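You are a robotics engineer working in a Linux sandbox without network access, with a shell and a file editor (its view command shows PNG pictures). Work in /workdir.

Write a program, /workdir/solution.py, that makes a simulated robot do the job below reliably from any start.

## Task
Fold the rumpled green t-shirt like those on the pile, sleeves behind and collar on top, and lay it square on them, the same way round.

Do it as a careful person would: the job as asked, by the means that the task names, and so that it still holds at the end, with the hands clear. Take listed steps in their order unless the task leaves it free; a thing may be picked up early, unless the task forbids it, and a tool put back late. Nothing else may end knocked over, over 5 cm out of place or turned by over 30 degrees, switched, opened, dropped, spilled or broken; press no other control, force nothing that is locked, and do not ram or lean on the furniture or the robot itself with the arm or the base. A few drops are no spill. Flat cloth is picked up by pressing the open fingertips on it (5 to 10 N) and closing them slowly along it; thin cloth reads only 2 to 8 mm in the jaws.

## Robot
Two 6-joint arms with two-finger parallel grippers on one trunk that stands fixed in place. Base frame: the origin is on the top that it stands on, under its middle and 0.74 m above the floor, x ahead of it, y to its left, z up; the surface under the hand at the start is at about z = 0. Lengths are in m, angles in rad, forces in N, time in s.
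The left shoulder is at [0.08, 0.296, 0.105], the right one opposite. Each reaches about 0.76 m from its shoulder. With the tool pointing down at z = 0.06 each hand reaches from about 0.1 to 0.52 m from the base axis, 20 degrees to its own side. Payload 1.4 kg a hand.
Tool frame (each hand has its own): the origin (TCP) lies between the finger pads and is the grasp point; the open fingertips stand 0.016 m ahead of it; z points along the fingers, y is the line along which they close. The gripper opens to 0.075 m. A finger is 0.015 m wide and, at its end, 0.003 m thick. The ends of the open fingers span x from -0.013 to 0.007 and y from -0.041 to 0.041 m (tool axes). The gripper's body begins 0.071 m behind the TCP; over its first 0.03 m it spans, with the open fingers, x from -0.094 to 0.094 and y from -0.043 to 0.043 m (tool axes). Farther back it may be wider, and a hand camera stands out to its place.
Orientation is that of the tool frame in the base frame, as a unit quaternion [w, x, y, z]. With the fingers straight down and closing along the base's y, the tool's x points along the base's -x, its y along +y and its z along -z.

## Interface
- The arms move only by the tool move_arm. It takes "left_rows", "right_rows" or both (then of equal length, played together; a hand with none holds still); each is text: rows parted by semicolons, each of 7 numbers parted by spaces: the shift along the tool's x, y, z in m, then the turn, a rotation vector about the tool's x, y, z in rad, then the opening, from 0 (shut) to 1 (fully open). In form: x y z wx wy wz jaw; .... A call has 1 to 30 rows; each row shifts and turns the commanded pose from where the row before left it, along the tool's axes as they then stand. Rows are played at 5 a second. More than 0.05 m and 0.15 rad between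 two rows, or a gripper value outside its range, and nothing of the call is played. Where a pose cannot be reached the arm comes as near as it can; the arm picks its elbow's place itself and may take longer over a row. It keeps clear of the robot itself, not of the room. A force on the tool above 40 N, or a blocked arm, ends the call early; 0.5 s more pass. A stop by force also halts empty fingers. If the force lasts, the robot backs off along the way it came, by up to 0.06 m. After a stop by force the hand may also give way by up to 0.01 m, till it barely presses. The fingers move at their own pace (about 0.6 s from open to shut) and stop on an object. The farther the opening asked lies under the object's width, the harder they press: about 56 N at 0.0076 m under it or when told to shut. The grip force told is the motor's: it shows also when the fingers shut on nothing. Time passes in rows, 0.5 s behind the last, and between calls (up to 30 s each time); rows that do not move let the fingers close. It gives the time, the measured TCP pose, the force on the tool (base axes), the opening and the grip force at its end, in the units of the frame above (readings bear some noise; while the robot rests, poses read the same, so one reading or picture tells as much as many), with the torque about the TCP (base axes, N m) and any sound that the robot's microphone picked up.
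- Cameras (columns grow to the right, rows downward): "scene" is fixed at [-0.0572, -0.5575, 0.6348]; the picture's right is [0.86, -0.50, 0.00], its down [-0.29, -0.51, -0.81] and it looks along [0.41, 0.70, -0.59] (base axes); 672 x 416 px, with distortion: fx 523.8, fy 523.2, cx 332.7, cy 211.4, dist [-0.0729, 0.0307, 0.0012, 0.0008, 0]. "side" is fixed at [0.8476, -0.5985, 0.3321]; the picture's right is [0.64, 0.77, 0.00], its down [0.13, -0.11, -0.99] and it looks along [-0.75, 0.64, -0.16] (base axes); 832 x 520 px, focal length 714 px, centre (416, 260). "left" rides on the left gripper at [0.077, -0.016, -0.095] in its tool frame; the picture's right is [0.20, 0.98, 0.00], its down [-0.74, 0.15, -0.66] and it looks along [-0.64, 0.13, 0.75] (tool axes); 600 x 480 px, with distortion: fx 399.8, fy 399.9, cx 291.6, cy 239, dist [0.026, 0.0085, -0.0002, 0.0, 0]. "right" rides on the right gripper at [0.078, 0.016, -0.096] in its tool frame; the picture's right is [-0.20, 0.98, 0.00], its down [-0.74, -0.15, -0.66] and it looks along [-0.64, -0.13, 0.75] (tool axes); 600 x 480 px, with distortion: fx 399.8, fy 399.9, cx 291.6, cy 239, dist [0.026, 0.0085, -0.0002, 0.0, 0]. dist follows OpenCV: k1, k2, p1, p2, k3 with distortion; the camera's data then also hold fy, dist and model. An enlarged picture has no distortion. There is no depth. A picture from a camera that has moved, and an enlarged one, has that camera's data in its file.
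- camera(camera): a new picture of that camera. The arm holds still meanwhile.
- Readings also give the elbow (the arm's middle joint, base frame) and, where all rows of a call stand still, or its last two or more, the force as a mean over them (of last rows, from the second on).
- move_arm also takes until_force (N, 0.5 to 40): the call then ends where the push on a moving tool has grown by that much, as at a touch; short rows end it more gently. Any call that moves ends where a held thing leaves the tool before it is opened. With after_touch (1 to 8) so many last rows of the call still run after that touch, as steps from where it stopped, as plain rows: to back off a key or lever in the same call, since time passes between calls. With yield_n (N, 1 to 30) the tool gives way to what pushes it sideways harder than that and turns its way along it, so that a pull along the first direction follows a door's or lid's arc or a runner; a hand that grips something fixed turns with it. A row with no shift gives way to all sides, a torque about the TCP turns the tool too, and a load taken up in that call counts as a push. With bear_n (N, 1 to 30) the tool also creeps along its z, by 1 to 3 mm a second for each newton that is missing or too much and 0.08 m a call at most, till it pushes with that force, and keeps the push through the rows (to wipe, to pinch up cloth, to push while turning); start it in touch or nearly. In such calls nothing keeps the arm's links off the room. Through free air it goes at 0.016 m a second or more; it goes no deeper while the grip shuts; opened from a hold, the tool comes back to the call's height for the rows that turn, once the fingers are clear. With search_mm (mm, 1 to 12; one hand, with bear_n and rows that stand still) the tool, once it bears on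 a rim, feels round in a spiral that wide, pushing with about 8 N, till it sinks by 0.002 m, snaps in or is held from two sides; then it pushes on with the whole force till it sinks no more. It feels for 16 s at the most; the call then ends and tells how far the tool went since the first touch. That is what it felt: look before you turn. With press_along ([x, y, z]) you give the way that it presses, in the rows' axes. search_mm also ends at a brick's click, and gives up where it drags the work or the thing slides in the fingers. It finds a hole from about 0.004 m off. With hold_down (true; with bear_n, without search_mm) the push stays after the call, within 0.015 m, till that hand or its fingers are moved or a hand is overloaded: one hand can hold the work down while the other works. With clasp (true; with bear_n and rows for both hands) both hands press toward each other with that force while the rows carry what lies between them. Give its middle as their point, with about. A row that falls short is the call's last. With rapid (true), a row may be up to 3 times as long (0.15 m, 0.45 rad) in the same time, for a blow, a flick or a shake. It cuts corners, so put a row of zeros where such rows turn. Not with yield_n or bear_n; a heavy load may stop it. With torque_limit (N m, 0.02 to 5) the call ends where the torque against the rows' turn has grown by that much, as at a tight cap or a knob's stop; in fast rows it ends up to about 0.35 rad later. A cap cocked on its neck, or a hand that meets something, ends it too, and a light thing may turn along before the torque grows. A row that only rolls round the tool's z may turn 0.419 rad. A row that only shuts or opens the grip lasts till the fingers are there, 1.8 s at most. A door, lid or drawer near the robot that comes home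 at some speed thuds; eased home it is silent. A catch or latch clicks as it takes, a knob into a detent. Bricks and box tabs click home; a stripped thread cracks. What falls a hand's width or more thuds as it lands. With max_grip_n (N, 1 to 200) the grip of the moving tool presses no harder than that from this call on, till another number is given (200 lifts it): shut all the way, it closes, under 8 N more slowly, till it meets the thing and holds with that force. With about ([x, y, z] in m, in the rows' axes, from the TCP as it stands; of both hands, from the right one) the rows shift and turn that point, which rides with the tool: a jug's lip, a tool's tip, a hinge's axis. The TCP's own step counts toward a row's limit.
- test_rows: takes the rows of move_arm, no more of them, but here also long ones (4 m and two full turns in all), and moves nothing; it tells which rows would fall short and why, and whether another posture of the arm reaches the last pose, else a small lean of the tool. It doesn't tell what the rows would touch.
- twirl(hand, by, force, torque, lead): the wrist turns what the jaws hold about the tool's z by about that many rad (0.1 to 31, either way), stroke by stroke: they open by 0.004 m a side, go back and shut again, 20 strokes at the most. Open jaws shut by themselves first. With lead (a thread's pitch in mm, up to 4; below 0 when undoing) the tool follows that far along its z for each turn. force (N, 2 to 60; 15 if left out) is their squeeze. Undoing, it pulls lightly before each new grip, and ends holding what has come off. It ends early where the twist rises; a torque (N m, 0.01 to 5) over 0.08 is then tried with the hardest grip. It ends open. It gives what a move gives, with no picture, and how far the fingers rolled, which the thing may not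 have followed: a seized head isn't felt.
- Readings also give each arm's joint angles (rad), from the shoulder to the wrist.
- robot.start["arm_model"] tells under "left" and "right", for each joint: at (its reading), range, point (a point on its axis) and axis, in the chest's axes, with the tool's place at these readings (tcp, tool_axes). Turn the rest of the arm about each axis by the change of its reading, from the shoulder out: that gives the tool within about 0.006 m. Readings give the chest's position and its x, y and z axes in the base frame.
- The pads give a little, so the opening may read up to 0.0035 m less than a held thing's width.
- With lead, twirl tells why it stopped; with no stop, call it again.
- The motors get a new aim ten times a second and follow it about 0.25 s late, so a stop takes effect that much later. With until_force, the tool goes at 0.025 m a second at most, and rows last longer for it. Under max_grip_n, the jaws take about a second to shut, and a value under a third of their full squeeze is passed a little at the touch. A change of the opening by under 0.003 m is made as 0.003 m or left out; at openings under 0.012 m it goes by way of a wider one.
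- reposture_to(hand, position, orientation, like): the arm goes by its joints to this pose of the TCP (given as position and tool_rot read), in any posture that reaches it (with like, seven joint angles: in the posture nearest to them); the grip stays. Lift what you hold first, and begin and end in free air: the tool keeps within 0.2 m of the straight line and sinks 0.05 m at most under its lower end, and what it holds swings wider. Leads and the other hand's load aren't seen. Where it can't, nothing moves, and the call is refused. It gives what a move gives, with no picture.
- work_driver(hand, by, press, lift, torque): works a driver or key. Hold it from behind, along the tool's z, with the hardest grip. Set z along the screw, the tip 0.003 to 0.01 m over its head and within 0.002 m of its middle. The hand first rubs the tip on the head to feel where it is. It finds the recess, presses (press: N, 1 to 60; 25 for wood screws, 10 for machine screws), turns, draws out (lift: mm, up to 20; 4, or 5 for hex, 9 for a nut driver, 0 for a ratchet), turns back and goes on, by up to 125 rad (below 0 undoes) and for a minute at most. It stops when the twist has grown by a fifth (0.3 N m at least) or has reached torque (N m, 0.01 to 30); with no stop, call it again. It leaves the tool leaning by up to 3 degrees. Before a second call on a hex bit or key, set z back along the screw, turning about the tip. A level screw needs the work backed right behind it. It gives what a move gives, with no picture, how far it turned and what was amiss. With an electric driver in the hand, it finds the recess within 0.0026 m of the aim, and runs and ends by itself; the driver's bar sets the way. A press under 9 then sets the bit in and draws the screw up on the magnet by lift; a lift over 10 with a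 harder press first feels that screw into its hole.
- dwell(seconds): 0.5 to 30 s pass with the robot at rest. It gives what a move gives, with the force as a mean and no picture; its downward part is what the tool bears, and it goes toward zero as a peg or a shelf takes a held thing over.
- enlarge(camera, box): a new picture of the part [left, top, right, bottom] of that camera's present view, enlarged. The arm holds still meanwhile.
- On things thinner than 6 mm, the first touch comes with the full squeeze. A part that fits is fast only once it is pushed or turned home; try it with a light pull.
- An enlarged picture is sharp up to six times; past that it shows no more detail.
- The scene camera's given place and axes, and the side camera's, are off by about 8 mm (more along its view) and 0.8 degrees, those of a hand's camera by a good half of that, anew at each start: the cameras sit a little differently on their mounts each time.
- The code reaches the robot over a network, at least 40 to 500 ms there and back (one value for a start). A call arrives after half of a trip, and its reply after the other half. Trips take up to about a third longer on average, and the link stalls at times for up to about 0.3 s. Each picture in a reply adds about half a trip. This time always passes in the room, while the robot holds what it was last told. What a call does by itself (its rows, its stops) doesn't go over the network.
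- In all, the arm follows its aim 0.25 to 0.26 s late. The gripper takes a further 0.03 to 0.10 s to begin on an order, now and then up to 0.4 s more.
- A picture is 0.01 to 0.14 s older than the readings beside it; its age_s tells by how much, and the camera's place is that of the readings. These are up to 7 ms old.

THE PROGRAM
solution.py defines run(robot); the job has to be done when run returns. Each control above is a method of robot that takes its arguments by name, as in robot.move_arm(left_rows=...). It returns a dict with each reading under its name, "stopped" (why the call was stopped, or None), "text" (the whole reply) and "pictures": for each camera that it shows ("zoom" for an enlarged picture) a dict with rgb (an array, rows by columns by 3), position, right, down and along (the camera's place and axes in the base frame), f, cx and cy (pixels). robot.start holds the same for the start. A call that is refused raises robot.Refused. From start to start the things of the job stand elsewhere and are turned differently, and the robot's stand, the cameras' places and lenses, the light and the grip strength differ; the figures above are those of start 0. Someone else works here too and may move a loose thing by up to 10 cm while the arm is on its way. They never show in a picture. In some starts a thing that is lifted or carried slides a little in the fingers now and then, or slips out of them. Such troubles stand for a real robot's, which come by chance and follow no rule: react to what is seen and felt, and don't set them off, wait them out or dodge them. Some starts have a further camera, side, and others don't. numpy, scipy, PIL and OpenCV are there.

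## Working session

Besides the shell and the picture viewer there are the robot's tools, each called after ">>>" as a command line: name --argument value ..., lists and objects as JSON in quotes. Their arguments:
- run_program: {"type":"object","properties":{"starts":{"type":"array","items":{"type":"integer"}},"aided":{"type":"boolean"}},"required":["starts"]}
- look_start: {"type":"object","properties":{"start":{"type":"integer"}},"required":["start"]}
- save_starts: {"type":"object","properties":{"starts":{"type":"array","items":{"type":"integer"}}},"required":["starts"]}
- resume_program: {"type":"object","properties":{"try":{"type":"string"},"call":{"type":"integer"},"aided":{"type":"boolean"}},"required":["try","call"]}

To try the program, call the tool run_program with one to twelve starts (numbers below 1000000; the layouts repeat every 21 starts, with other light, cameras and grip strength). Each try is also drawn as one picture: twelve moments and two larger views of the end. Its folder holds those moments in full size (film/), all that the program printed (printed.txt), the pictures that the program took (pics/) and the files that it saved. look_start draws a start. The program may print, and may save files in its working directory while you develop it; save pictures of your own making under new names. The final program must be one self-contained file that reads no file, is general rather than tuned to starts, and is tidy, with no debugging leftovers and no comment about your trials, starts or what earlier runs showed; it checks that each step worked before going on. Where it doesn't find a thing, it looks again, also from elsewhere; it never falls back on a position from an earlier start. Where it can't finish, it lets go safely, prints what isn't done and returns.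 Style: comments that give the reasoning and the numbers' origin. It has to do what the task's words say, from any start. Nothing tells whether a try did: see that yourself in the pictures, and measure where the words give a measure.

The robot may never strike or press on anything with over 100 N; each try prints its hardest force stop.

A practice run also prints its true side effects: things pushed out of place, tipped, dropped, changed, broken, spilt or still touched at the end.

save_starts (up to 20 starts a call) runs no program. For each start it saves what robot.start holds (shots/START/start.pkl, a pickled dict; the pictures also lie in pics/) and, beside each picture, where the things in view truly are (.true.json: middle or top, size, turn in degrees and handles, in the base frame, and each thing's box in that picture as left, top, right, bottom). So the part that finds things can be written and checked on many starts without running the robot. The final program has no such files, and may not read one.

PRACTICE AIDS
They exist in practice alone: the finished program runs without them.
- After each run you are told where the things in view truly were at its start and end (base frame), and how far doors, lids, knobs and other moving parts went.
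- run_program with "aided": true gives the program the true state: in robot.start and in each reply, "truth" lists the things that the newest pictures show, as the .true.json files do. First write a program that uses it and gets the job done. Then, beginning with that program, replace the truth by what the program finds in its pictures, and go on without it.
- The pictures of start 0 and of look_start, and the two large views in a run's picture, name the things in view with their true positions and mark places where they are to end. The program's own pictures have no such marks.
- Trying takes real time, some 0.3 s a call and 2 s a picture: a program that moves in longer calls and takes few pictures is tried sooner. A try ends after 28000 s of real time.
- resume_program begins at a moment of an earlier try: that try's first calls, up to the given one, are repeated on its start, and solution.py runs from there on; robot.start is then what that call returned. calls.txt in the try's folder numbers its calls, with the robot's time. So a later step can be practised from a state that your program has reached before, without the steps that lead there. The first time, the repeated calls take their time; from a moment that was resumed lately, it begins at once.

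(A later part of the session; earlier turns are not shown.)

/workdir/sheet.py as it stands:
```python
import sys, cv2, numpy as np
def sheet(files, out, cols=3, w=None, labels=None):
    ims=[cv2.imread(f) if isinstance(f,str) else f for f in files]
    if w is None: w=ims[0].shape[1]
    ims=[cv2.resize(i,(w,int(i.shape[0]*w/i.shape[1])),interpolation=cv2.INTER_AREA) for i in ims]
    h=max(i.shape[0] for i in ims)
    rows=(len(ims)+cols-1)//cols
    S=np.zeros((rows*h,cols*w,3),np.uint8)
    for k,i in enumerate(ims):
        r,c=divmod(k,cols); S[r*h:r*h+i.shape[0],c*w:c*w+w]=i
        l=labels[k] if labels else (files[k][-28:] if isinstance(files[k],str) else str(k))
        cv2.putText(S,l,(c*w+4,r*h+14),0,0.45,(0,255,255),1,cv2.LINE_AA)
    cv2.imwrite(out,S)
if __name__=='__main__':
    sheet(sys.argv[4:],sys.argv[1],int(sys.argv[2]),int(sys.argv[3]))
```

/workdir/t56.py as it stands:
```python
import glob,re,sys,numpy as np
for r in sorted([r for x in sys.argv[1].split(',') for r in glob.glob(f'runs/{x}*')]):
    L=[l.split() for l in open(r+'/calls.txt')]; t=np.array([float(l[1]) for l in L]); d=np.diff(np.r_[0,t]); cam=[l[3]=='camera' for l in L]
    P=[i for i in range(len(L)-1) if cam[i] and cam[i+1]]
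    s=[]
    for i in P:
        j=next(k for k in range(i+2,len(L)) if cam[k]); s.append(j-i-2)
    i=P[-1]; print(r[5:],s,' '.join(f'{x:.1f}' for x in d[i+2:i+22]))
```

```bash
cd /workdir && for d in runs/066*; do echo "$d: $(cat $d/printed.txt | tr '\n' ' ')"; done; OMP_NUM_THREADS=1 python fin.py 066; python t56.py 066
```

```text
runs/066_start42012: 
runs/066_start42013: 
runs/066_start42014: 
runs/066_start42015: 
runs/066_start42016: 
runs/066_start42017: 
runs/066_start42018: 
runs/066_start42019: 
runs/066_start42020: 
runs/066_start42021: 
runs/066_start42022: 
runs/066_start42023: 
066_start42012 pile 208x173 | laid: size  +10  +11 centre   -2   -1 turn +0 farthest(front back left right)   +6   +8   +2   +8 | end: size  +10   +9 box  +15   +9
066_start42013 pile 209x174 | laid: size   +8  +12 centre   +3   +8 turn -0 farthest(front back left right)   +9   +5  +12   -3 | end: size   +9  +11 box  +15   +7
066_start42014 pile 210x175 | laid: size  +12   +7 centre   -5   +8 turn -2 farthest(front back left right)   +5  +14   +9   -4 | end: size  +13   -2 box  +17   -3
066_start42015 pile 209x174 | laid: size  +18  +16 centre   -5   +6 turn +2 farthest(front back left right)   +8  +15  +14   +1 | end: size  +17  +12 box  +20  +10
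066_start42016 pile 208x171 | laid: size  +16   +9 centre   -2   +4 turn +1 farthest(front back left right)   +9  +12   +6   -1 | end: size  +18   +6 box  +24   +4
066_start42017 pile 207x184 | laid: size   +7  +16 centre   +8  +11 turn -0 farthest(front back left right)  +15   -4  +17   -5 | end: size   +4  +14 box   +9   +9
066_start42018 pile 209x174 | laid: size   +3  +13 centre   +3   +9 turn +1 farthest(front back left right)   +9   -1  +16   -3 | end: size   +6  +10 box  +10  +10
066_start42019 pile 209x181 | laid: size   +8  +10 centre   -3   +6 turn -1 farthest(front back left right)   +3   +8   +9   -4 | end: size  +11   +9 box  +13   +5
066_start42020 pile 208x173 | laid: size  +14  +16 centre   +1  +10 turn +2 farthest(front back left right)  +14   +6  +17   -5 | end: size  +14  +11 box  +20   +7
066_start42021 pile 210x174 | laid: size  +12  +14 centre  -10   +8 turn -1 farthest(front back left right)   -3  +25  +14   -0 | end: size  +11   +9 box  +19   +9
066_start42022 pile 209x175 | laid: size   +7  +13 centre   -0  +10 turn -1 farthest(front back left right)  +10   +6  +18   -1 | end: size   +6   +9 box  +13  +11
066_start42023 pile 206x171 | laid: size  +10  +18 centre   +9   +7 turn +2 farthest(front back left right)  +23   -4  +15   +2 | end: size  +10  +18 box  +17  +19
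066_start42012 [17, 15, 28] 1.4 0.8 0.8 1.4 1.4 1.4 1.4 1.5 4.1 0.8 5.4 2.7 3.5 3.2 1.0 2.0 4.4 3.6 6.8 6.6
066_start42013 [17, 14, 26] 1.5 0.9 1.5 1.6 1.5 1.5 4.0 0.9 5.7 2.7 3.5 3.4 5.7 2.1 4.3 3.7 6.9 6.7 6.8 6.7
066_start42014 [16, 14, 25] 1.3 1.4 1.4 1.4 1.4 3.4 0.8 5.3 2.6 3.4 3.3 1.0 2.0 4.4 3.4 6.8 6.6 6.6 6.6 6.6
066_start42015 [17, 15, 26] 1.7 1.0 1.5 1.6 1.6 1.6 3.5 1.0 5.4 2.8 3.7 3.4 5.8 2.2 4.4 3.6 7.0 6.8 6.8 6.8
066_start42016 [17, 15, 28] 1.6 1.0 1.6 1.6 1.6 1.6 1.7 1.6 4.3 1.0 5.5 2.8 3.6 3.7 1.2 2.2 4.6 3.6 7.0 6.8
066_start42017 [17, 14, 28] 1.3 1.5 1.3 1.3 1.9 2.0 2.1 1.5 3.5 0.8 5.2 2.6 3.4 3.2 5.6 2.0 4.4 3.4 6.7 6.6
066_start42018 [17, 13, 28] 1.6 1.5 1.4 2.1 1.4 1.4 1.5 1.4 3.8 0.8 5.4 2.7 3.4 3.3 1.0 2.1 4.4 3.5 6.8 6.6
066_start42019 [18, 12, 26] 1.8 1.2 1.8 1.8 1.8 1.7 3.7 1.2 5.6 2.9 4.0 3.6 5.9 2.4 4.7 3.7 7.3 6.9 7.0 6.9
066_start42020 [17, 15, 27] 1.8 0.9 1.6 1.6 1.6 1.5 1.6 4.3 0.9 5.4 2.8 3.6 3.4 5.8 2.1 4.5 3.6 7.0 6.7 6.8
066_start42021 [16, 13, 28] 1.6 1.0 1.0 1.5 1.6 1.5 1.6 1.6 4.1 1.0 6.0 2.8 3.6 3.4 5.8 2.1 4.6 3.6 7.0 6.7
066_start42022 [17, 13, 28] 1.2 0.8 0.7 1.4 1.3 1.4 1.3 1.4 4.3 0.7 5.2 2.6 3.4 3.1 5.6 1.8 4.3 3.4 6.7 6.5
066_start42023 [18, 15, 29] 1.7 0.8 0.9 1.4 1.5 1.4 1.5 1.4 1.5 4.0 0.8 5.3 2.7 3.5 3.2 6.1 2.2 4.4 3.5 6.8
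```

View /workdir/v/a.png

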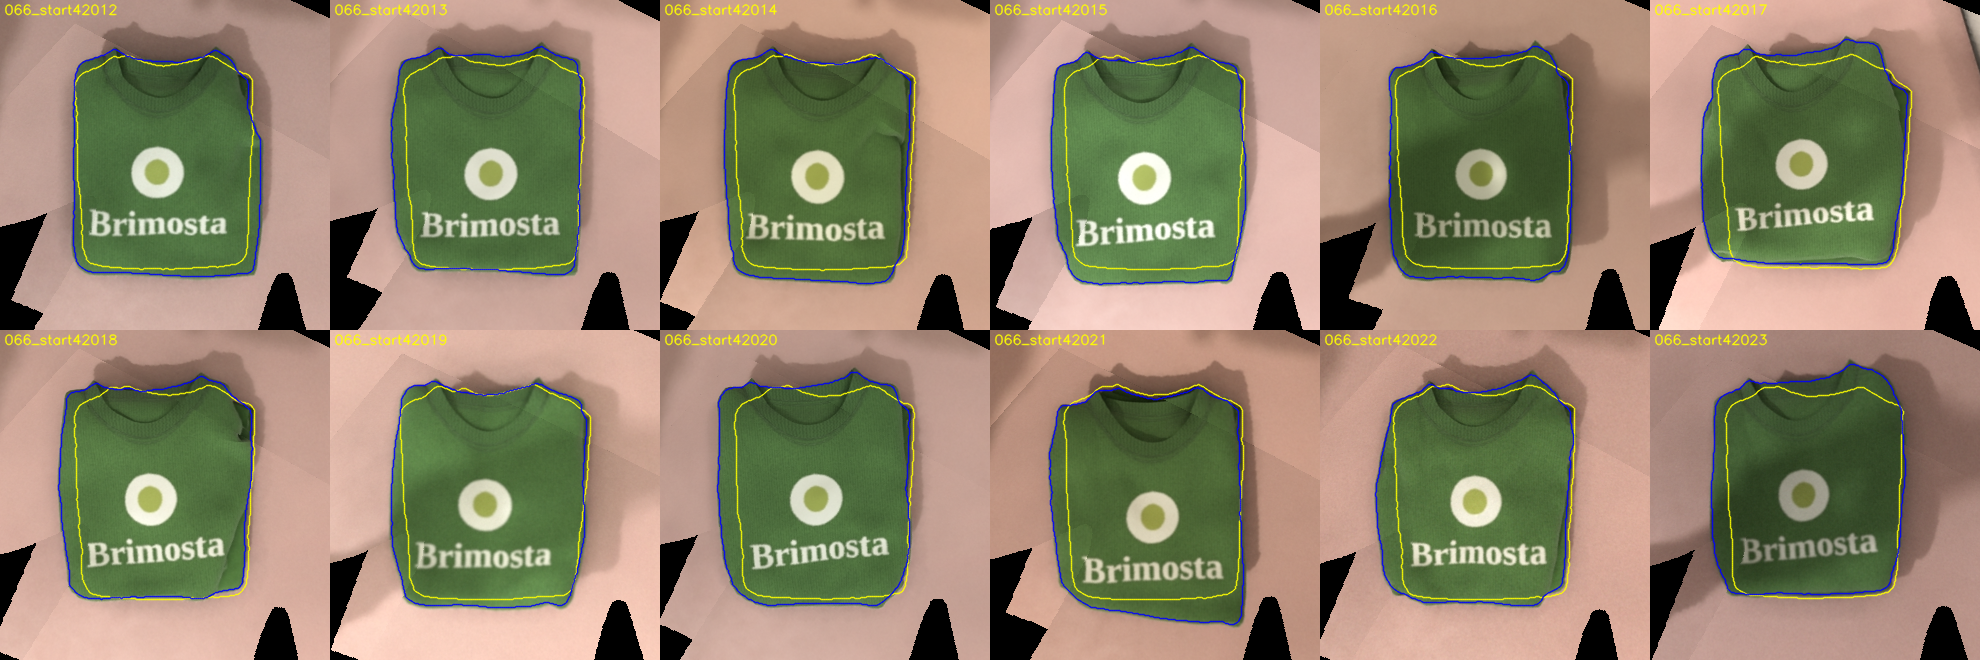

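View /workdir/v/b.png

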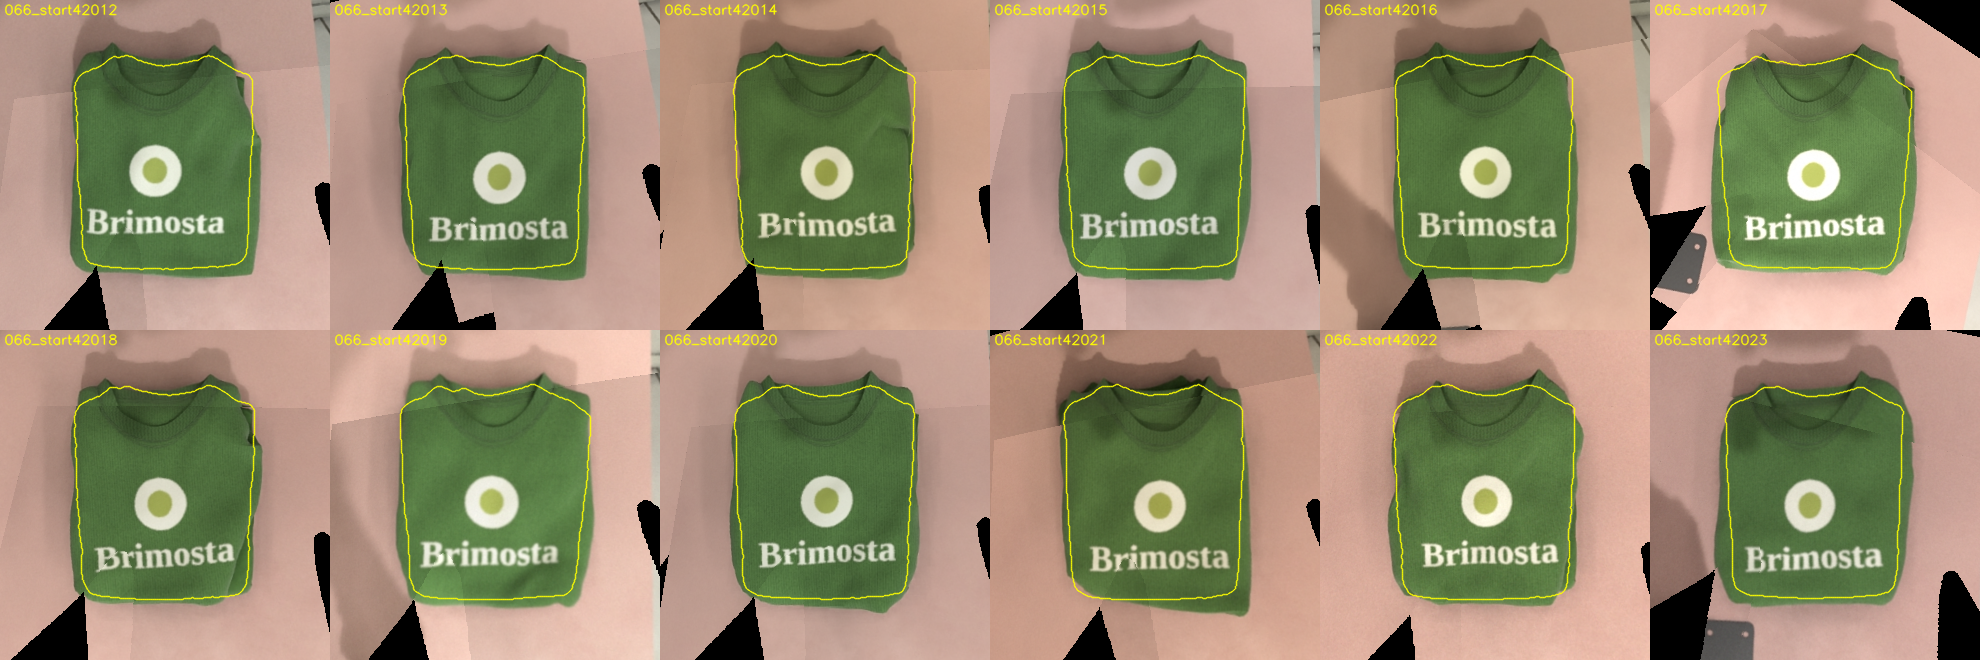

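View /workdir/runs/066_start42021/film.png

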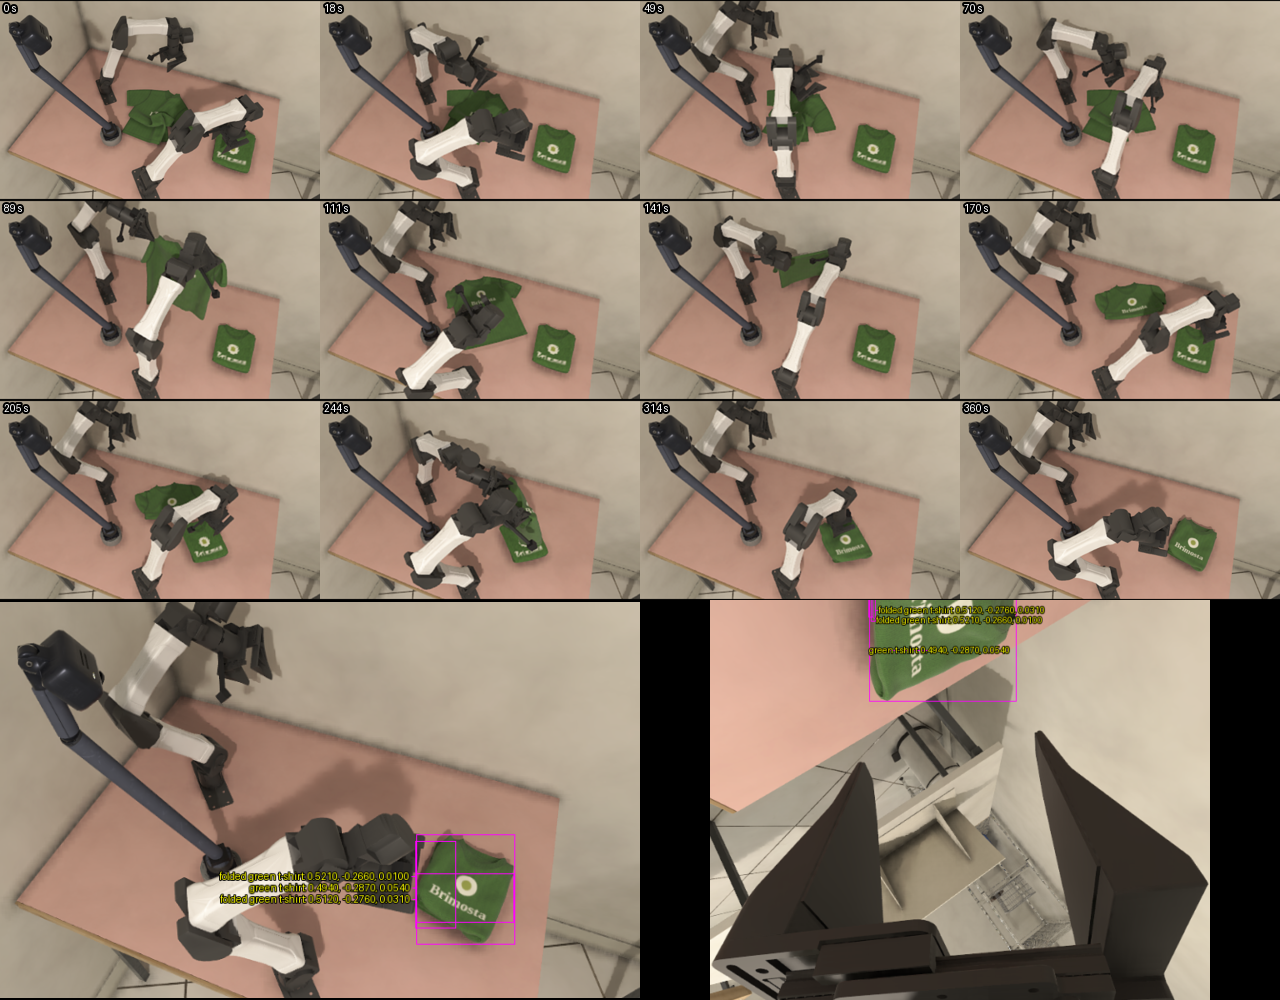

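```bash
cd /workdir && cat src/f_job.py
```

```text
# ---------------------------------------------------------------- the job

# Postures, as joint angles; they serve both arms, whose joints are mirrored.
BACK = vec(0.3, -0.3, 1.7, 1.3, 1.57, 0.3)     # back and inward: a hand may start close to a wall
PARK = vec(-0.3, -0.6, 1.6, 1.4, 1.4, 0.6)     # drawn back, out of the other hand's way and view
NEAR = vec(0.1, -0.8, 1.75, 1.44, 0.8, 1.9)    # these two show the arm's half of the table
FAR = vec(0.35, -0.1, 1.15, 1.44, 0.95, 1.9)
# A joint's offset shows only if the joint turns between views, so these differ in all joints.
SURVEY_POSTURES = [NEAR, vec(0.22, -0.4, 1.42, 1.44, 0.85, 1.95),
                   vec(0.8, -0.4, 1.76, 1.45, 1.2, 0.6), vec(1.2, 0.1, 1.25, 1.44, 2.3, -1.95)]
# These are like the poses that pinch: the left hand's fingertips, yaw and lean.
SURVEY_POSES = [((0.3, 0.17, 0.135), -90, 0), ((0.22, 0.05, 0.135), -10, 0),
                ((0.33, 0.1, 0.09), -100, 10)]

# A pinched layer is doubled and reads 0.0014 m in the jaws. The wider the pinch, the more cloth
# it gathers. These are the pinches' openings, and the least that the left and right jaws may read.
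LEAST_HELD = 0.0012
NARROW = 0.03, (0.0016, 0.0016)    # two layers at the shoulder's edge
MEDIUM = 0.045, (0.0022, 0.0022)   # two layers in the shirt's middle, where the hold is deeper
WIDE = 0.055, (0.0039, 0.0022)     # four layers; beside the cross fold, two carry the others

# The way that lays the hanging shirt out, as s, z, and the left hand's greatest yaw and its tilt.
# The hem is trailed as it lands, and then the hands go down at 45 degrees, the way that hanging
# cloth lies down without sliding. The tilt holds the shoulder's edge up, which would be dragged
# under; the right hand, far out, leans that way already. The last 0.008 m draw the cloth taut.
LAY_PATH = [(-0.03, 0.41, -58, 0), (0.055, 0.342, -58, 0), (0.094, 0.30, -58, 0),
            (0.282, 0.109, 3, 28), (GRIP_S + 0.008, 0.015, 33, 28)]
# The cross fold lies this far below the print's middle: a little under half the shirt's length,
# so the collar's half covers the hem. The hem itself may lie curled and is no safe mark.
HALF_FOLD = 0.0755
# Its way, as s, z and the hands' tilt: up till both halves hang, then back and down as above.
HALF_PATH = [(0.10, 0.15, 15), (0.25, 0.22, 52), (0.20, 0.19, 48), (0.11, 0.135, 40),
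             (0.008, 0.016, 28)]
# The side folds bulge by up to 0.01 m, so they are made that far inside the pile's edges.
SIDE_FOLD = 0.085
# Their way over the pile, as t, height and tilt: the right sleeve touches down and is laid out
# to the right; with the pile's width still hanging, the hands turn back and lay that over it.
SIDE_PATH = [(0.07, 0.35, 52), (0.07, 0.310, 50), (-0.072, 0.167, 35), (-0.012, 0.143, 30),
             (0.037, 0.074, 35), (0.074, 0.022, 42)]


def overhead(arm, point):
    """The posture that holds the camera 0.4 m above a point, with a free view straight down."""
    # With these wrist angles the camera stands 0.128 m aside of the arm's plane and 0.34 m out,
    # and the 0.264 m upper arm tilts to carry it nearer or farther.
    out = (point - arm.foot)[:2]
    aside = np.arcsin(min(0.128 / np.linalg.norm(out), 0.8))
    tilt = np.arcsin(np.clip((np.linalg.norm(out) * np.cos(aside) - 0.34) / 0.264, -0.7, 0.6))
    swivel = np.radians(heading(out)) * arm.axes[0, 2] - aside
    return vec(swivel, tilt, 1.31 - tilt, 1.45, 1.15, 1.95)


class Job:
    def __init__(self, robot):
        self.hands = Hands(robot)
        self.arms = self.hands.arms
        self.home = self.pile = None   # where the pile belongs, and where it was last seen

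    # ------------------------------------------------------------ looking

    def survey(self):
        """Look at the table from many postures, and calibrate the arms on the cloth's outline."""
        hands = self.hands
        hands.swing({h: BACK for h in HANDS})
        for _ in range(3):
            shots = {h: [] for h in HANDS}
            hands.swing({h: PARK for h in HANDS})
            for h, arm in self.arms.items():
                for posture in SURVEY_POSTURES:
                    hands.swing({h: posture})
                    shots[h].append(hands.picture(h))
                for (x, y, z), yaw, lean in SURVEY_POSES:
                    yaw *= SIDE[h]
                    hands.swing_to({h: (vec(x, SIDE[h] * y, z), tool(yaw, lean))})
                    shots[h].append(hands.picture(h))
                hands.swing({h: PARK})
                arm.in_picture, arm.cast = own_hand([picture for _, picture in shots[h]])
                log("cast", h, arm.cast, arm.in_picture.mean()) #DEV
            views = [View(self.arms[h], *shot) for h in HANDS for shot in shots[h]]
            confirmed = calibrate(views)
            log("confirmed", confirmed.round(2)) #DEV
            # The views disagree if something was moved meanwhile.
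            if np.percentile(confirmed, 15) > 0.45:
                return Map(views)
        raise Trouble("the cameras' views do not agree")

    def look(self):
        """A map of the table between the arms."""
        hands, views = self.hands, []
        hands.set_jaws(HANDS, FULL_GAP)
        for h, other in (HANDS[::-1], HANDS):
            for posture in (NEAR, FAR):
                hands.swing({h: posture, other: PARK})
                views.append(hands.view(h))
        calibrate(views, arms_known=True)
        return Map(views)

    def look_down(self, point, z, fold=None):
        """The map from straight above the piece of cloth nearest to the point, and that piece.

        The halved shirt, which lies beyond the frame `fold`, is left out.
        """
        hands = self.hands
        hands.set_jaws(HANDS, FULL_GAP)
        for _ in range(3):
            views = []
            for aside in (-0.15, 0.15):   # each of the two shows what a finger hides in the other
                posture = overhead(self.arms["right"], point) + vec(0, 0, 0, 0, aside, 0)
                hands.swing({"right": posture, "left": PARK})
                views.append(hands.view("right"))
            scene = Map(views, z)
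            if fold:   # cast on this higher level, its edge seems up to 0.025 m nearer
                scene.cloth &= fold.local(scene.points)[..., 0] < -0.025
            piece = min(scene.pieces(), key=lambda mask: np.linalg.norm(scene.middle(mask) - point))
            # Where the white lettering reaches an edge, it leaves a slot 0.02 m wide in the green.
            piece = ndimage.binary_fill_holes(ndimage.binary_closing(piece, iterations=10))
            point, before = scene.middle(piece), point
            if np.linalg.norm((point - before)[:2]) < 0.03:
                break
        return scene, piece

    def find_pile(self, guesses, fold):
        """Find the bare pile: at the guesses, or else all round the right arm."""
        around = [self.arms["right"].foot + 0.38 * along(yaw) for yaw in (0, -35, -70)]
        for guess in guesses + around:
            try:
                scene, piece = self.look_down(guess, PILE_TOP - 0.004, fold)   # edges are rounded
            except Trouble:
                continue
            frame, length, width = find_rectangle(scene.outline(piece))
            printed = scene.print_on(piece)
            log("pile", frame.origin.round(3), round(frame.yaw), round(length, 3), round(width, 3), len(printed)); draw(self.hands, scene, 'pile', [], [box(frame, length, width)]) #DEV
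            off_size = max(abs(length - PILE_LENGTH), abs(width - PILE_WIDTH))
            if off_size < 0.045 and len(printed) > LEAST_PRINT:
                # The print lies on the half away from the collar, and on the top piece's middle
                # line, which the outline does not show if the lower piece stands out.
                s, t, _ = frame.local(printed).mean(0)
                yaw = frame.yaw + 180 * (s > 0)
                self.pile = Frame(frame(0, t) + NECKLINE / 2 * along(yaw), yaw)
                return
        raise Trouble("the pile cannot be found")

    def find_stack(self):
        """Find the pile with the shirt on it, turned about as expected; returns map and piece."""
        guess = self.pile
        scene, piece = self.look_down(guess.origin, PILE_TOP + 0.008)
        frame, length, width = find_rectangle(scene.outline(piece), guess.yaw)
        self.pile = Frame(frame(NECKLINE / 2), frame.yaw)
        log("stack", (self.pile.origin[:2] * 1e3).round(), round(frame.yaw), round(length, 3), round(width, 3), self.hands.robot.pl); draw(self.hands, scene, 'stack', [], [box(guess)]) #DEV
        return scene, piece

    # ------------------------------------------------------------ handling cloth

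    def pinch(self, scene, grips, opening, thickness, spare=None):
        """Pick up the cloth at grips {hand: (point, axes)}, where the map shows it.

        A hand that has less than its thickness tries again, at its spare grip if there are any;
        the third time, any hold will do. Returns the grips that hold.
        """
        hands = self.hands
        hands.swing_to(raised(grips, 0.10))
        if any(scene.differs(Map([hands.view(h)]), grips[h][0]) for h in HANDS):
            raise Trouble("the shirt has been moved")
        empty, spare = grips, spare or grips
        for force, least in ((8, thickness), (10, thickness), (10, (LEAST_HELD, LEAST_HELD))):
            enough = dict(zip(HANDS, least))
            if force == 8 and opening > 0.05: enough.update(FORCE) #DEV
            hands.set_jaws(empty, opening)
            if opening > 0.05 and THIN: hands.set_jaws(['right'], THIN) #DEV
            # On its way down a leaning hand creeps forward, by 0.005 m at a lean of 25 degrees.
            above = {h: (point - 0.012 * axes[:, 2] * [1, 1, 0] + 0.018 * UP, axes)
                     for h, (point, axes) in empty.items()}
            hands.move(above)
            hands.settle(above)
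            for h, (point, _) in empty.items():
                hands.press(h, point[2], force)
            log('   pinch miss', {h: ((hands.pose(h)[0] - grips[h][0]) * 1e3).round() for h in empty}) #DEV
            # Under a set force the jaws shut slowly, which gathers the cloth, and hold evenly.
            hands.set_jaws(empty, 0)
            hands.stand(empty, max_grip_n=25)
            log("shut", *[hands.now[h + "_finger_gap"] for h in HANDS]) #DEV
            hands.set_jaws([h for h in empty if hands.gap(h) < enough[h]], opening)
            # Pressing has left the command below the table; this takes it back before the lift.
            hands.rise(empty, 0.035)
            log('gaps', *[hands.gap(h) for h in HANDS]) #DEV
            empty = {h: spare[h] for h in empty if hands.jaw[h] > 0 or hands.gap(h) < enough[h]}
            if not empty:
                return grips
            grips = {**grips, **empty}
        raise Trouble("the fingers did not get hold of the cloth")

    def carry(self, *waypoints, pace):
        self.hands.move(*waypoints, pace=pace)
        if min(self.hands.gap(h) for h in HANDS) < LEAST_HELD:
            raise Trouble("the cloth slipped out of the fingers")

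    def release(self, then):
        """Open a little, draw the fingers out along their length, and go on to the poses `then`."""
        hands = self.hands
        hands.set_jaws(HANDS, 0.022)
        hands.stand(HANDS)
        poses = {h: hands.pose(h) for h in HANDS}
        hands.move({h: (tip - 0.04 * axes[:, 2], axes) for h, (tip, axes) in poses.items()},
                   then, pace=0.025)

    def spread(self, scene):
        """Hang the shirt by its shoulders, so that it falls smooth, and lay it out, hem first."""
        shoulders = find_shoulders(scene)
        facing = heading(shoulders["left"] - shoulders["right"]) - 90
        yaws, grips = {}, {}
        for h, arm in self.arms.items():
            # The hands are turned 45 degrees to each other's side, which keeps their bodies apart.
            # Far out they have to face along their arms, and close in they turn the camera aside.
            out = shoulders[h] - arm.foot
            usual = np.clip(facing - SIDE[h] * 45, -90, 33 if h == "left" else 120)
            for aside in (0, 15, -15, 30, -30, 45, -45, 60):
                yaws[h] = heading(out) if np.linalg.norm(out) > 0.5 else usual + aside
                grips[h] = arm.level(shoulders[h], yaws[h], 15)
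                if not arm.cramped(*grips[h]):
                    break
        self.pinch(scene, grips, *NARROW)

        def held(middle, z, yaw, left_most, left_tilt=0):
            """The hands turn with the shirt, as far as their wrists and cameras let them."""
            poses = {}
            for h, most, tilt in (("left", left_most, left_tilt), ("right", 120, 0)):
                tip = Frame(middle, yaw)(0, GRIP_T[h], z)
                axes = tool(np.clip(yaws[h] + yaw - facing, -90, most))
                axes = tilted(axes, 15, heading(tip - self.arms[h].foot))
                poses[h] = tip, tilted(axes, tilt, yaw)
            return poses

        # Up to where the hem hangs free, and round to the start of the lay. The left camera
        # clears the robot's mast there at a yaw of -58 degrees, and its own arm elsewhere at 33.
        middle = (shoulders["left"] + shoulders["right"] + vec(0.66, 0, 0)) / 4
        spin = FLAT.yaw - facing
        self.carry(raised(grips, 0.08), held(middle, 0.28, facing, 33),
                   held((0.35, -0.03), 0.45, facing + 0.15 * spin, -58), pace=0.045)
        self.carry(held((0.32, -0.13), 0.44, facing + 0.66 * spin, -58),
                   held(FLAT(LAY_PATH[0][0]), 0.425, FLAT.yaw, -58), pace=0.03)
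        self.hands.stand(HANDS, 10)   # two swings of the hem, which has to land quietly
        probe(self, 'hang') #DEV
        self.carry(*[held(FLAT(s), z, FLAT.yaw, most, tilt) for s, z, most, tilt in LAY_PATH],
                   pace=0.035)
        self.release(held(FLAT(GRIP_S - 0.01), 0.12, FLAT.yaw, 33))

    def halve(self, scene):
        """Lift the shirt across its middle and lay it so that the hem's half trails underneath."""
        lay = Lay(scene)
        t = HALF_WIDTH - 0.028   # both fingers have to be on the cloth
        # The jaws close along the shirt, so that what they gather runs along the fold.
        yaw = {"left": -108, "right": -78}
        grips = {h: arm.level(lay.frame(lay.chest[0] - HALF_FOLD, SIDE[h] * t),
                              lay.frame.yaw + yaw[h], 24) for h, arm in self.arms.items()}
        self.pinch(scene, grips, *MEDIUM)

        def held(s, z, tilt):   # 3 mm wider each side, for a taut and straight fold
            return {h: (HALVED(s, SIDE[h] * (t + 0.003), z),
                        tilted(tool(HALVED.yaw + yaw[h], 16), tilt, HALVED.yaw)) for h in HANDS}

        self.carry(*[held(*point) for point in HALF_PATH[:2]], pace=0.03)
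        self.carry(*[held(*point) for point in HALF_PATH[2:]], pace=0.022)
        self.release(held(0.04, 0.12, 15))

    def fold_sides(self, scene):
        """Lift the halved shirt along its left fold line and lay it on the pile in a Z.

        Both sides with their sleeves come to lie underneath, and the collar on top.
        """
        lay, pile = Lay(scene), self.pile
        yaw = {"left": -180, "right": 14}   # the cameras point away from each other
        centre = {"left": lay.neck, "right": lay.chest[1]}   # the shirt's middle line at each hand

        def grip(h, s, lean, aside=0.0):
            return self.arms[h].level(lay.frame(s, centre[h] + SIDE_FOLD + aside, CLOTH_Z),
                                      lay.frame.yaw + yaw[h], lean)

        # One hand is just inside the cross fold. The other has to catch the hidden hem too, which
        # ends 0.15 to 0.2 m from there. The spare grips lie farther in, and the nearer the hands
        # are, the more they lean, so that their bodies stay 0.03 m apart. They also lie aside by
        # as much as a first pinch draws the cloth along: a quarter to a third of its opening.
        grips = {"left": grip("left", 0.168, 22), "right": grip("right", 0.025, 22)}
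        spare = {"left": grip("left", 0.15, 30, 0.018), "right": grip("right", 0.03, 22, 0.013)}
        if SPARE: grips = dict(spare) #DEV
        grips = self.pinch(scene, grips, *WIDE, spare)
        at = {h: lay.frame.local(grips[h][0])[0] for h in HANDS}
        lean = np.interp(at["left"] - at["right"], [0.115, 0.143], [29, 22])

        def held(frame, t, z, tilt):
            return {h: (frame(at[h] - lay.length / 2 + SIDE[h] * 0.002, t, PILE_TOP + z),
                        tilted(tool(frame.yaw + yaw[h], lean), tilt, frame.yaw - 90))
                    for h in HANDS}

        middle = Frame(lay.frame(lay.length / 2), lay.frame.yaw)
        # Bent twice, the cross fold grows by 0.012 m toward its right end, which sets the packet
        # back by half that and turns it clockwise; the pushes home nudge it to the right.
        pile = Frame(pile(0.006, 0.002), pile.yaw + 2.5)
        self.carry(held(middle, 0.04, 0.12, 20), held(middle, 0, 0.345, 50),
                   held(pile, *SIDE_PATH[0]), pace=0.03)
        self.hands.stand(HANDS, 10)   # the sleeve swings out
        self.carry(*[held(pile, *point) for point in SIDE_PATH[1:3]], pace=0.02)
        self.carry(*[held(pile, *point) for point in SIDE_PATH[3:]], pace=0.018)
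        self.release(held(pile, 0.09, 0.15, 22))

    def pat(self):
        """Pat the folds down with the open fingers, line by line, the springy edges twice."""
        way, lines = [], (-0.065, 0.065, 0, -0.075, -0.045, 0.075, 0.045)
        for t, s in product(lines, (-0.06, -0.025, 0.045)):   # the cross fold's end is the thicker
            way += [{"right": self.arms["right"].level(self.pile(s, t, PILE_TOP + z),
                                                       self.pile.yaw - 90, 10)}
                    for z in (0.07, 0.008, 0.008, 0.07)]   # twelve layers are 0.012 m thick
        self.hands.set_jaws(["right"], FULL_GAP)
        self.hands.swing({"left": PARK})
        self.hands.swing_to(raised(way[0], 0.05))
        self.hands.move(*way, pace=0.03)
        self.hands.rise(["right"], 0.06)

    # ------------------------------------------------------------ moving the pile

    def slide(self, goal):
        """Slide the bare pile, with the right hand's open fingertips pressing on its middle."""
        hands, pile, foot = self.hands, self.pile, self.arms["right"].foot
        way, spin = goal.origin - pile.origin, wrap(goal.yaw - pile.yaw)
        out = heading(pile.origin + goal.origin - 2 * foot)
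        if np.linalg.norm(way) > 0.06:
            stops = [way + 0.025 * along(heading(way))]   # the dragging arm trails by this much
        else:
            # Two fingertips turn the pile only while it slides, a degree in 5 mm, and a little
            # less than the hand turns. So on the spot it is rubbed to and fro.
            spin = 1.2 * spin + np.clip(2 * spin, -8, 8)
            stroke = np.clip(0.0025 * abs(spin), 0.04, 0.08)
            stops = [way - stroke * along(out), way + 0.012 * along(out)]
        nearest = min(np.linalg.norm(pile.origin - foot), np.linalg.norm(goal.origin - foot))
        axes = tool(out - spin / 2, np.interp(nearest, [0.27, 0.36], [0, 18]))
        top = {"right": (pile(0, 0, PILE_TOP), axes)}
        hands.swing_to(raised(top, 0.09))
        hands.move(raised(top, 0.02))
        hands.settle(raised(top, 0.02))
        tip = hands.press("right", PILE_TOP, 8)
        turns = np.radians(spin) * np.arange(1, len(stops) + 1) / len(stops)
        self.pile = goal
        hands.move(*[{"right": (tip + stop, turn(angle * UP) @ axes)}
                     for stop, angle in zip(stops, turns)], pace=0.016, **hands.bearing("right", 8))
        hands.rise(["right"], 0.09)

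    def push(self, push):
        """Push the loaded pile from the side, since pressing on top would rumple the shirt."""
        hands, start = self.hands, (self.pile.place, self.pile.yaw)
        way = [{"right": (vec(tip.real, tip.imag, 0), tool(yaw, push.lean))}
               for tip, yaw in push.way(*start, 0.025)]
        hands.swing_to(raised(way[0], 0.14))
        hands.move(raised(way[0], 0.025))
        # The fingertips have to stay low enough to meet the pile's lower piece, which is 0.021 m
        # thick. So their height is taken from a touch on the table, and set anew at each step.
        table = hands.press("right", 0, 4)[2]
        hands.rise(["right"], 0.015)
        place, yaw = push.moved(*start, push.length)
        self.pile = Frame((place.real, place.imag), yaw)
        heights = [] #DEV
        for pose in way[1:]:
            hands.move(raised(pose, table + push.clearance), pace=0.014)
            heights.append(round((hands.pose('right')[0][2] - table) * 1e3)) #DEV
        log('  table', round(table * 1e3), heights) #DEV
        tip, axes = hands.pose("right")
        clear = {"right": (tip - 0.03 * along(yaw + push.facing) + 0.015 * UP, axes)}
        hands.move(clear, raised(clear, 0.11))

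    # ------------------------------------------------------------ the whole job

    def let_go(self):
        """Lower what the hands may hold, open them and draw them back."""
        hands = self.hands
        holding = [h for h in HANDS if hands.jaw[h] == 0 and hands.gap(h) > LEAST_HELD]
        hands.set_jaws(set(HANDS) - set(holding), FULL_GAP)
        lowered = {h: (np.minimum(hands.pose(h)[0], vec(1, 1, 0.1)), hands.pose(h)[1])
                   for h in holding}
        for _ in range(2):   # the report of a lost hold may end the first go early
            with suppress(Trouble):
                hands.stand(HANDS)
                if lowered:
                    hands.move(lowered)
                break
        hands.set_jaws(HANDS, FULL_GAP)
        hands.stand(HANDS)
        low = [h for h in HANDS if hands.pose(h)[0][2] < 0.15]
        if low:
            hands.rise(low, 0.1)
        hands.swing({h: PARK for h in HANDS})

    def attempt(self, step, *arguments):
        """Whether the step went through; if not, the hands are free again."""
        try:
            step(*arguments)
            return True
        except Trouble as trouble:
            print("A step has to be done again:", trouble)
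            self.let_go()
            return False

    def lay_flat(self, scene):
        """Spread the shirt until a fresh look finds it flat; later goes may be less perfect."""
        for allowed in (1, 1.2, 1.5, 2):
            self.attempt(self.spread, scene)
            scene = self.look()
            draw(self.hands, scene, 'spread') #DEV
            if flat_fault(scene) < allowed:
                return scene
        raise Trouble("it will not lie smooth")

    def lay_halved(self, scene):
        """Halve the shirt; if a fresh look finds fault with that, spread it and begin again."""
        flat = False
        for allowed in (1, 1.2, 2):
            if not flat:
                scene = self.lay_flat(scene)
            self.attempt(self.halve, scene)
            scene = self.look()
            draw(self.hands, scene, 'halve') #DEV
            if allowed == 1 and REDO: half_fault(scene); continue #DEV
            if half_fault(scene) < allowed:
                return scene
            flat = flat_fault(scene) < 1
        raise Trouble("it will not lie neatly halved")

    def fetch_pile(self, guesses, fold):
        """Bring the pile within the left hand's reach, for the lay takes both hands."""
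        self.find_pile(guesses, fold)
        self.home = self.home or self.pile
        for _ in range(4):
            if self.pile.near(BENCH, 0.015, 8):
                return
            self.attempt(self.slide, BENCH)
            self.find_pile([self.pile.origin], fold)
            log('fetched', (self.pile.origin[:2] * 1e3).round(), round(self.pile.yaw), self.hands.robot.pl) #DEV
        if not self.pile.near(BENCH, 0.03, 12):
            raise Trouble("the pile did not slide to where both hands reach it")

    def fold(self):
        """Spread the shirt, halve it, and fold its sides under while laying it on the pile."""
        scene = self.survey()
        guesses = [scene.middle(piece) for piece in scene.pieces()[1:]]
        log(self.hands.robot.pl) #DEV
        scene = self.lay_halved(scene)
        for _ in range(3):
            self.fetch_pile(guesses, Lay(scene).frame)
            save_state(self, pile=self.pile, home=self.home) #DEV
            if self.attempt(self.fold_sides, scene):
                break
            scene, guesses = self.look(), [self.pile.origin]
            if half_fault(scene) > 2:
                raise Trouble("it came undone on its way to the pile")
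        else:
            raise Trouble("it could not be laid on the pile")
        self.pat()
        self.check_stack()

    def check_stack(self):
        """See that the shirt lies neatly, by the task's measures, and the right way round."""
        pile, wanted = self.pile, vec(PILE_LENGTH, PILE_WIDTH)
        scene, piece = self.find_stack()
        outline, printed = scene.outline(piece), pile.local(scene.print_on(piece))
        own, length, width = find_rectangle(outline, pile.yaw)
        size = vec(length, width)
        s, t, _ = pile.local(outline).T #DEV
        say('over', *[round(x * 1e3) for x in (s.min(), s.max(), t.min(), t.max())], 'size', (size * 1e3).round(), 'out', ((np.abs(own.local(outline)[:, :2]) - size / 2).max(0) * 1e3).round(), (printed.mean(0) * 1e3).round()) #DEV
        inspect(self, pile, 'pat') #DEV
        save_state(self, pile=self.pile, home=self.home) #DEV
        if np.abs(size - wanted).max() > 0.025:
            raise Trouble("it is not of the pile's size")
        # A raised corner looks about 0.005 m farther out than it is.
        if (np.abs(pile.local(outline)[:, :2]) - wanted / 2).max() > 0.025 + 0.005:
            raise Trouble("it overhangs the pile")
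        if (np.abs(own.local(outline)[:, :2]) - size / 2).max() > 0.015:
            raise Trouble("a part of it sticks out")
        if len(printed) < LEAST_PRINT or printed[:, 0].mean() > 0:
            raise Trouble("its print does not show where the pile's did")

    def return_pile(self):
        """Push the pile back to where it stood, with a look after each push."""
        if NOHOME: return #DEV
        if self.home is None:
            return
        route = Route(self.arms["right"], self.home, self.pile)
        for _ in range(10):
            push = route.next_push(self.pile)
            if push is None:
                break
            self.attempt(self.push, push)
            self.find_stack()
        log('home', (self.home.origin[:2] * 1e3).round(), round(self.home.yaw)); inspect(self, self.pile, 'home') #DEV
        if not self.pile.near(self.home, 0.04, 24):
            raise Trouble("no push brings it nearer")


def run(robot):
    job = Job(robot)
    for step, undone in ((job.fold, "the shirt is not folded neatly on the pile"),
                         (job.let_go, "the hands are not clear"),
                         (job.return_pile, "the pile is not back in its place"),
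                         (job.let_go, "the hands are not clear")):
        try:
            step()
        except Exception as trouble:   # whatever went wrong, the rest still has to be tidied up
            print(f"Not done: {undone}: {trouble}")
            import traceback; log(traceback.format_exc()) #DEV
```

```bash
cd /workdir && OMP_NUM_THREADS=1 python t53.py 066 42021 42023 42012 42018 2>&1 | tail -20; cat t53.py | head -60
```

```text
066_start42021 flat miss 4.1 len 426 neck -18 chest [278. -12.] yaw 78.2
066_start42021 halved miss 5.6 len 228 neck 6 chest [66. -3.] yaw 74.0
from fin import *
def one(r):
    R=Run(r); ks=[i for i in range(14,len(R.hand)-3) if R.hand[i:i+4]==['right','right','left','left']]
    out=[]; txt=''
    for k,fr,half in ((ks[0],Frame(FLAT(0.21),FLAT.yaw),0.28),(ks[1],Frame(HALVED(0.11),HALVED.yaw),0.22)):
        v=[R.view(i) for i in range(k,k+4)]; L=Lay(Map(v))
        out.append(ortho(v[::-1],fr,0.003,420,half)); txt+=f"{R.name} {'halved' if L.halved else 'flat'} miss {L.miss*1e3:.1f} len {L.length*1e3:.0f} neck {L.neck*1e3:.0f} chest {np.round(L.chest[:2]*1e3)} yaw {L.frame.yaw:.1f}\n"
    k=max(i for i,h in enumerate(R.hand) if h=='left')
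    out+=[ortho([R.view(k-2)],BENCH,0.038,420,0.2),ortho([R.view(k-1)],BENCH,0.038,420,0.2),ortho([R.view(k+2),R.view(k+3)],BENCH,0.053,420,0.2)]
    return out,R.name,txt
o=Pool(2).map(one,[r for r in runs(sys.argv[1]) if r.split('start')[-1] in sys.argv[2].split(',')])
for x in o: print(x[2],end='')
sheet([i for x in o for i in x[0]],'v/a.png',5,390,[x[1] for x in o for _ in range(5)])
```

```bash
cd /workdir && OMP_NUM_THREADS=1 python t53.py 066 42021,42023,42012,42018 2>&1 | tail -20
```

```text
066_start42012 flat miss 3.5 len 411 neck -12 chest [275.  -7.] yaw 80.2
066_start42012 halved miss 5.8 len 224 neck 6 chest [73.  4.] yaw 72.4
066_start42018 flat miss 5.3 len 411 neck -22 chest [266. -16.] yaw 82.0
066_start42018 halved miss 4.6 len 218 neck -2 chest [63. -3.] yaw 73.2
066_start42021 flat miss 4.1 len 426 neck -18 chest [278. -12.] yaw 78.2
066_start42021 halved miss 5.6 len 228 neck 6 chest [66. -3.] yaw 74.0
066_start42023 flat miss 2.4 len 427 neck -8 chest [276.  -0.] yaw 79.7
066_start42023 halved miss 3.8 len 227 neck -12 chest [70. -1.] yaw 75.5
```

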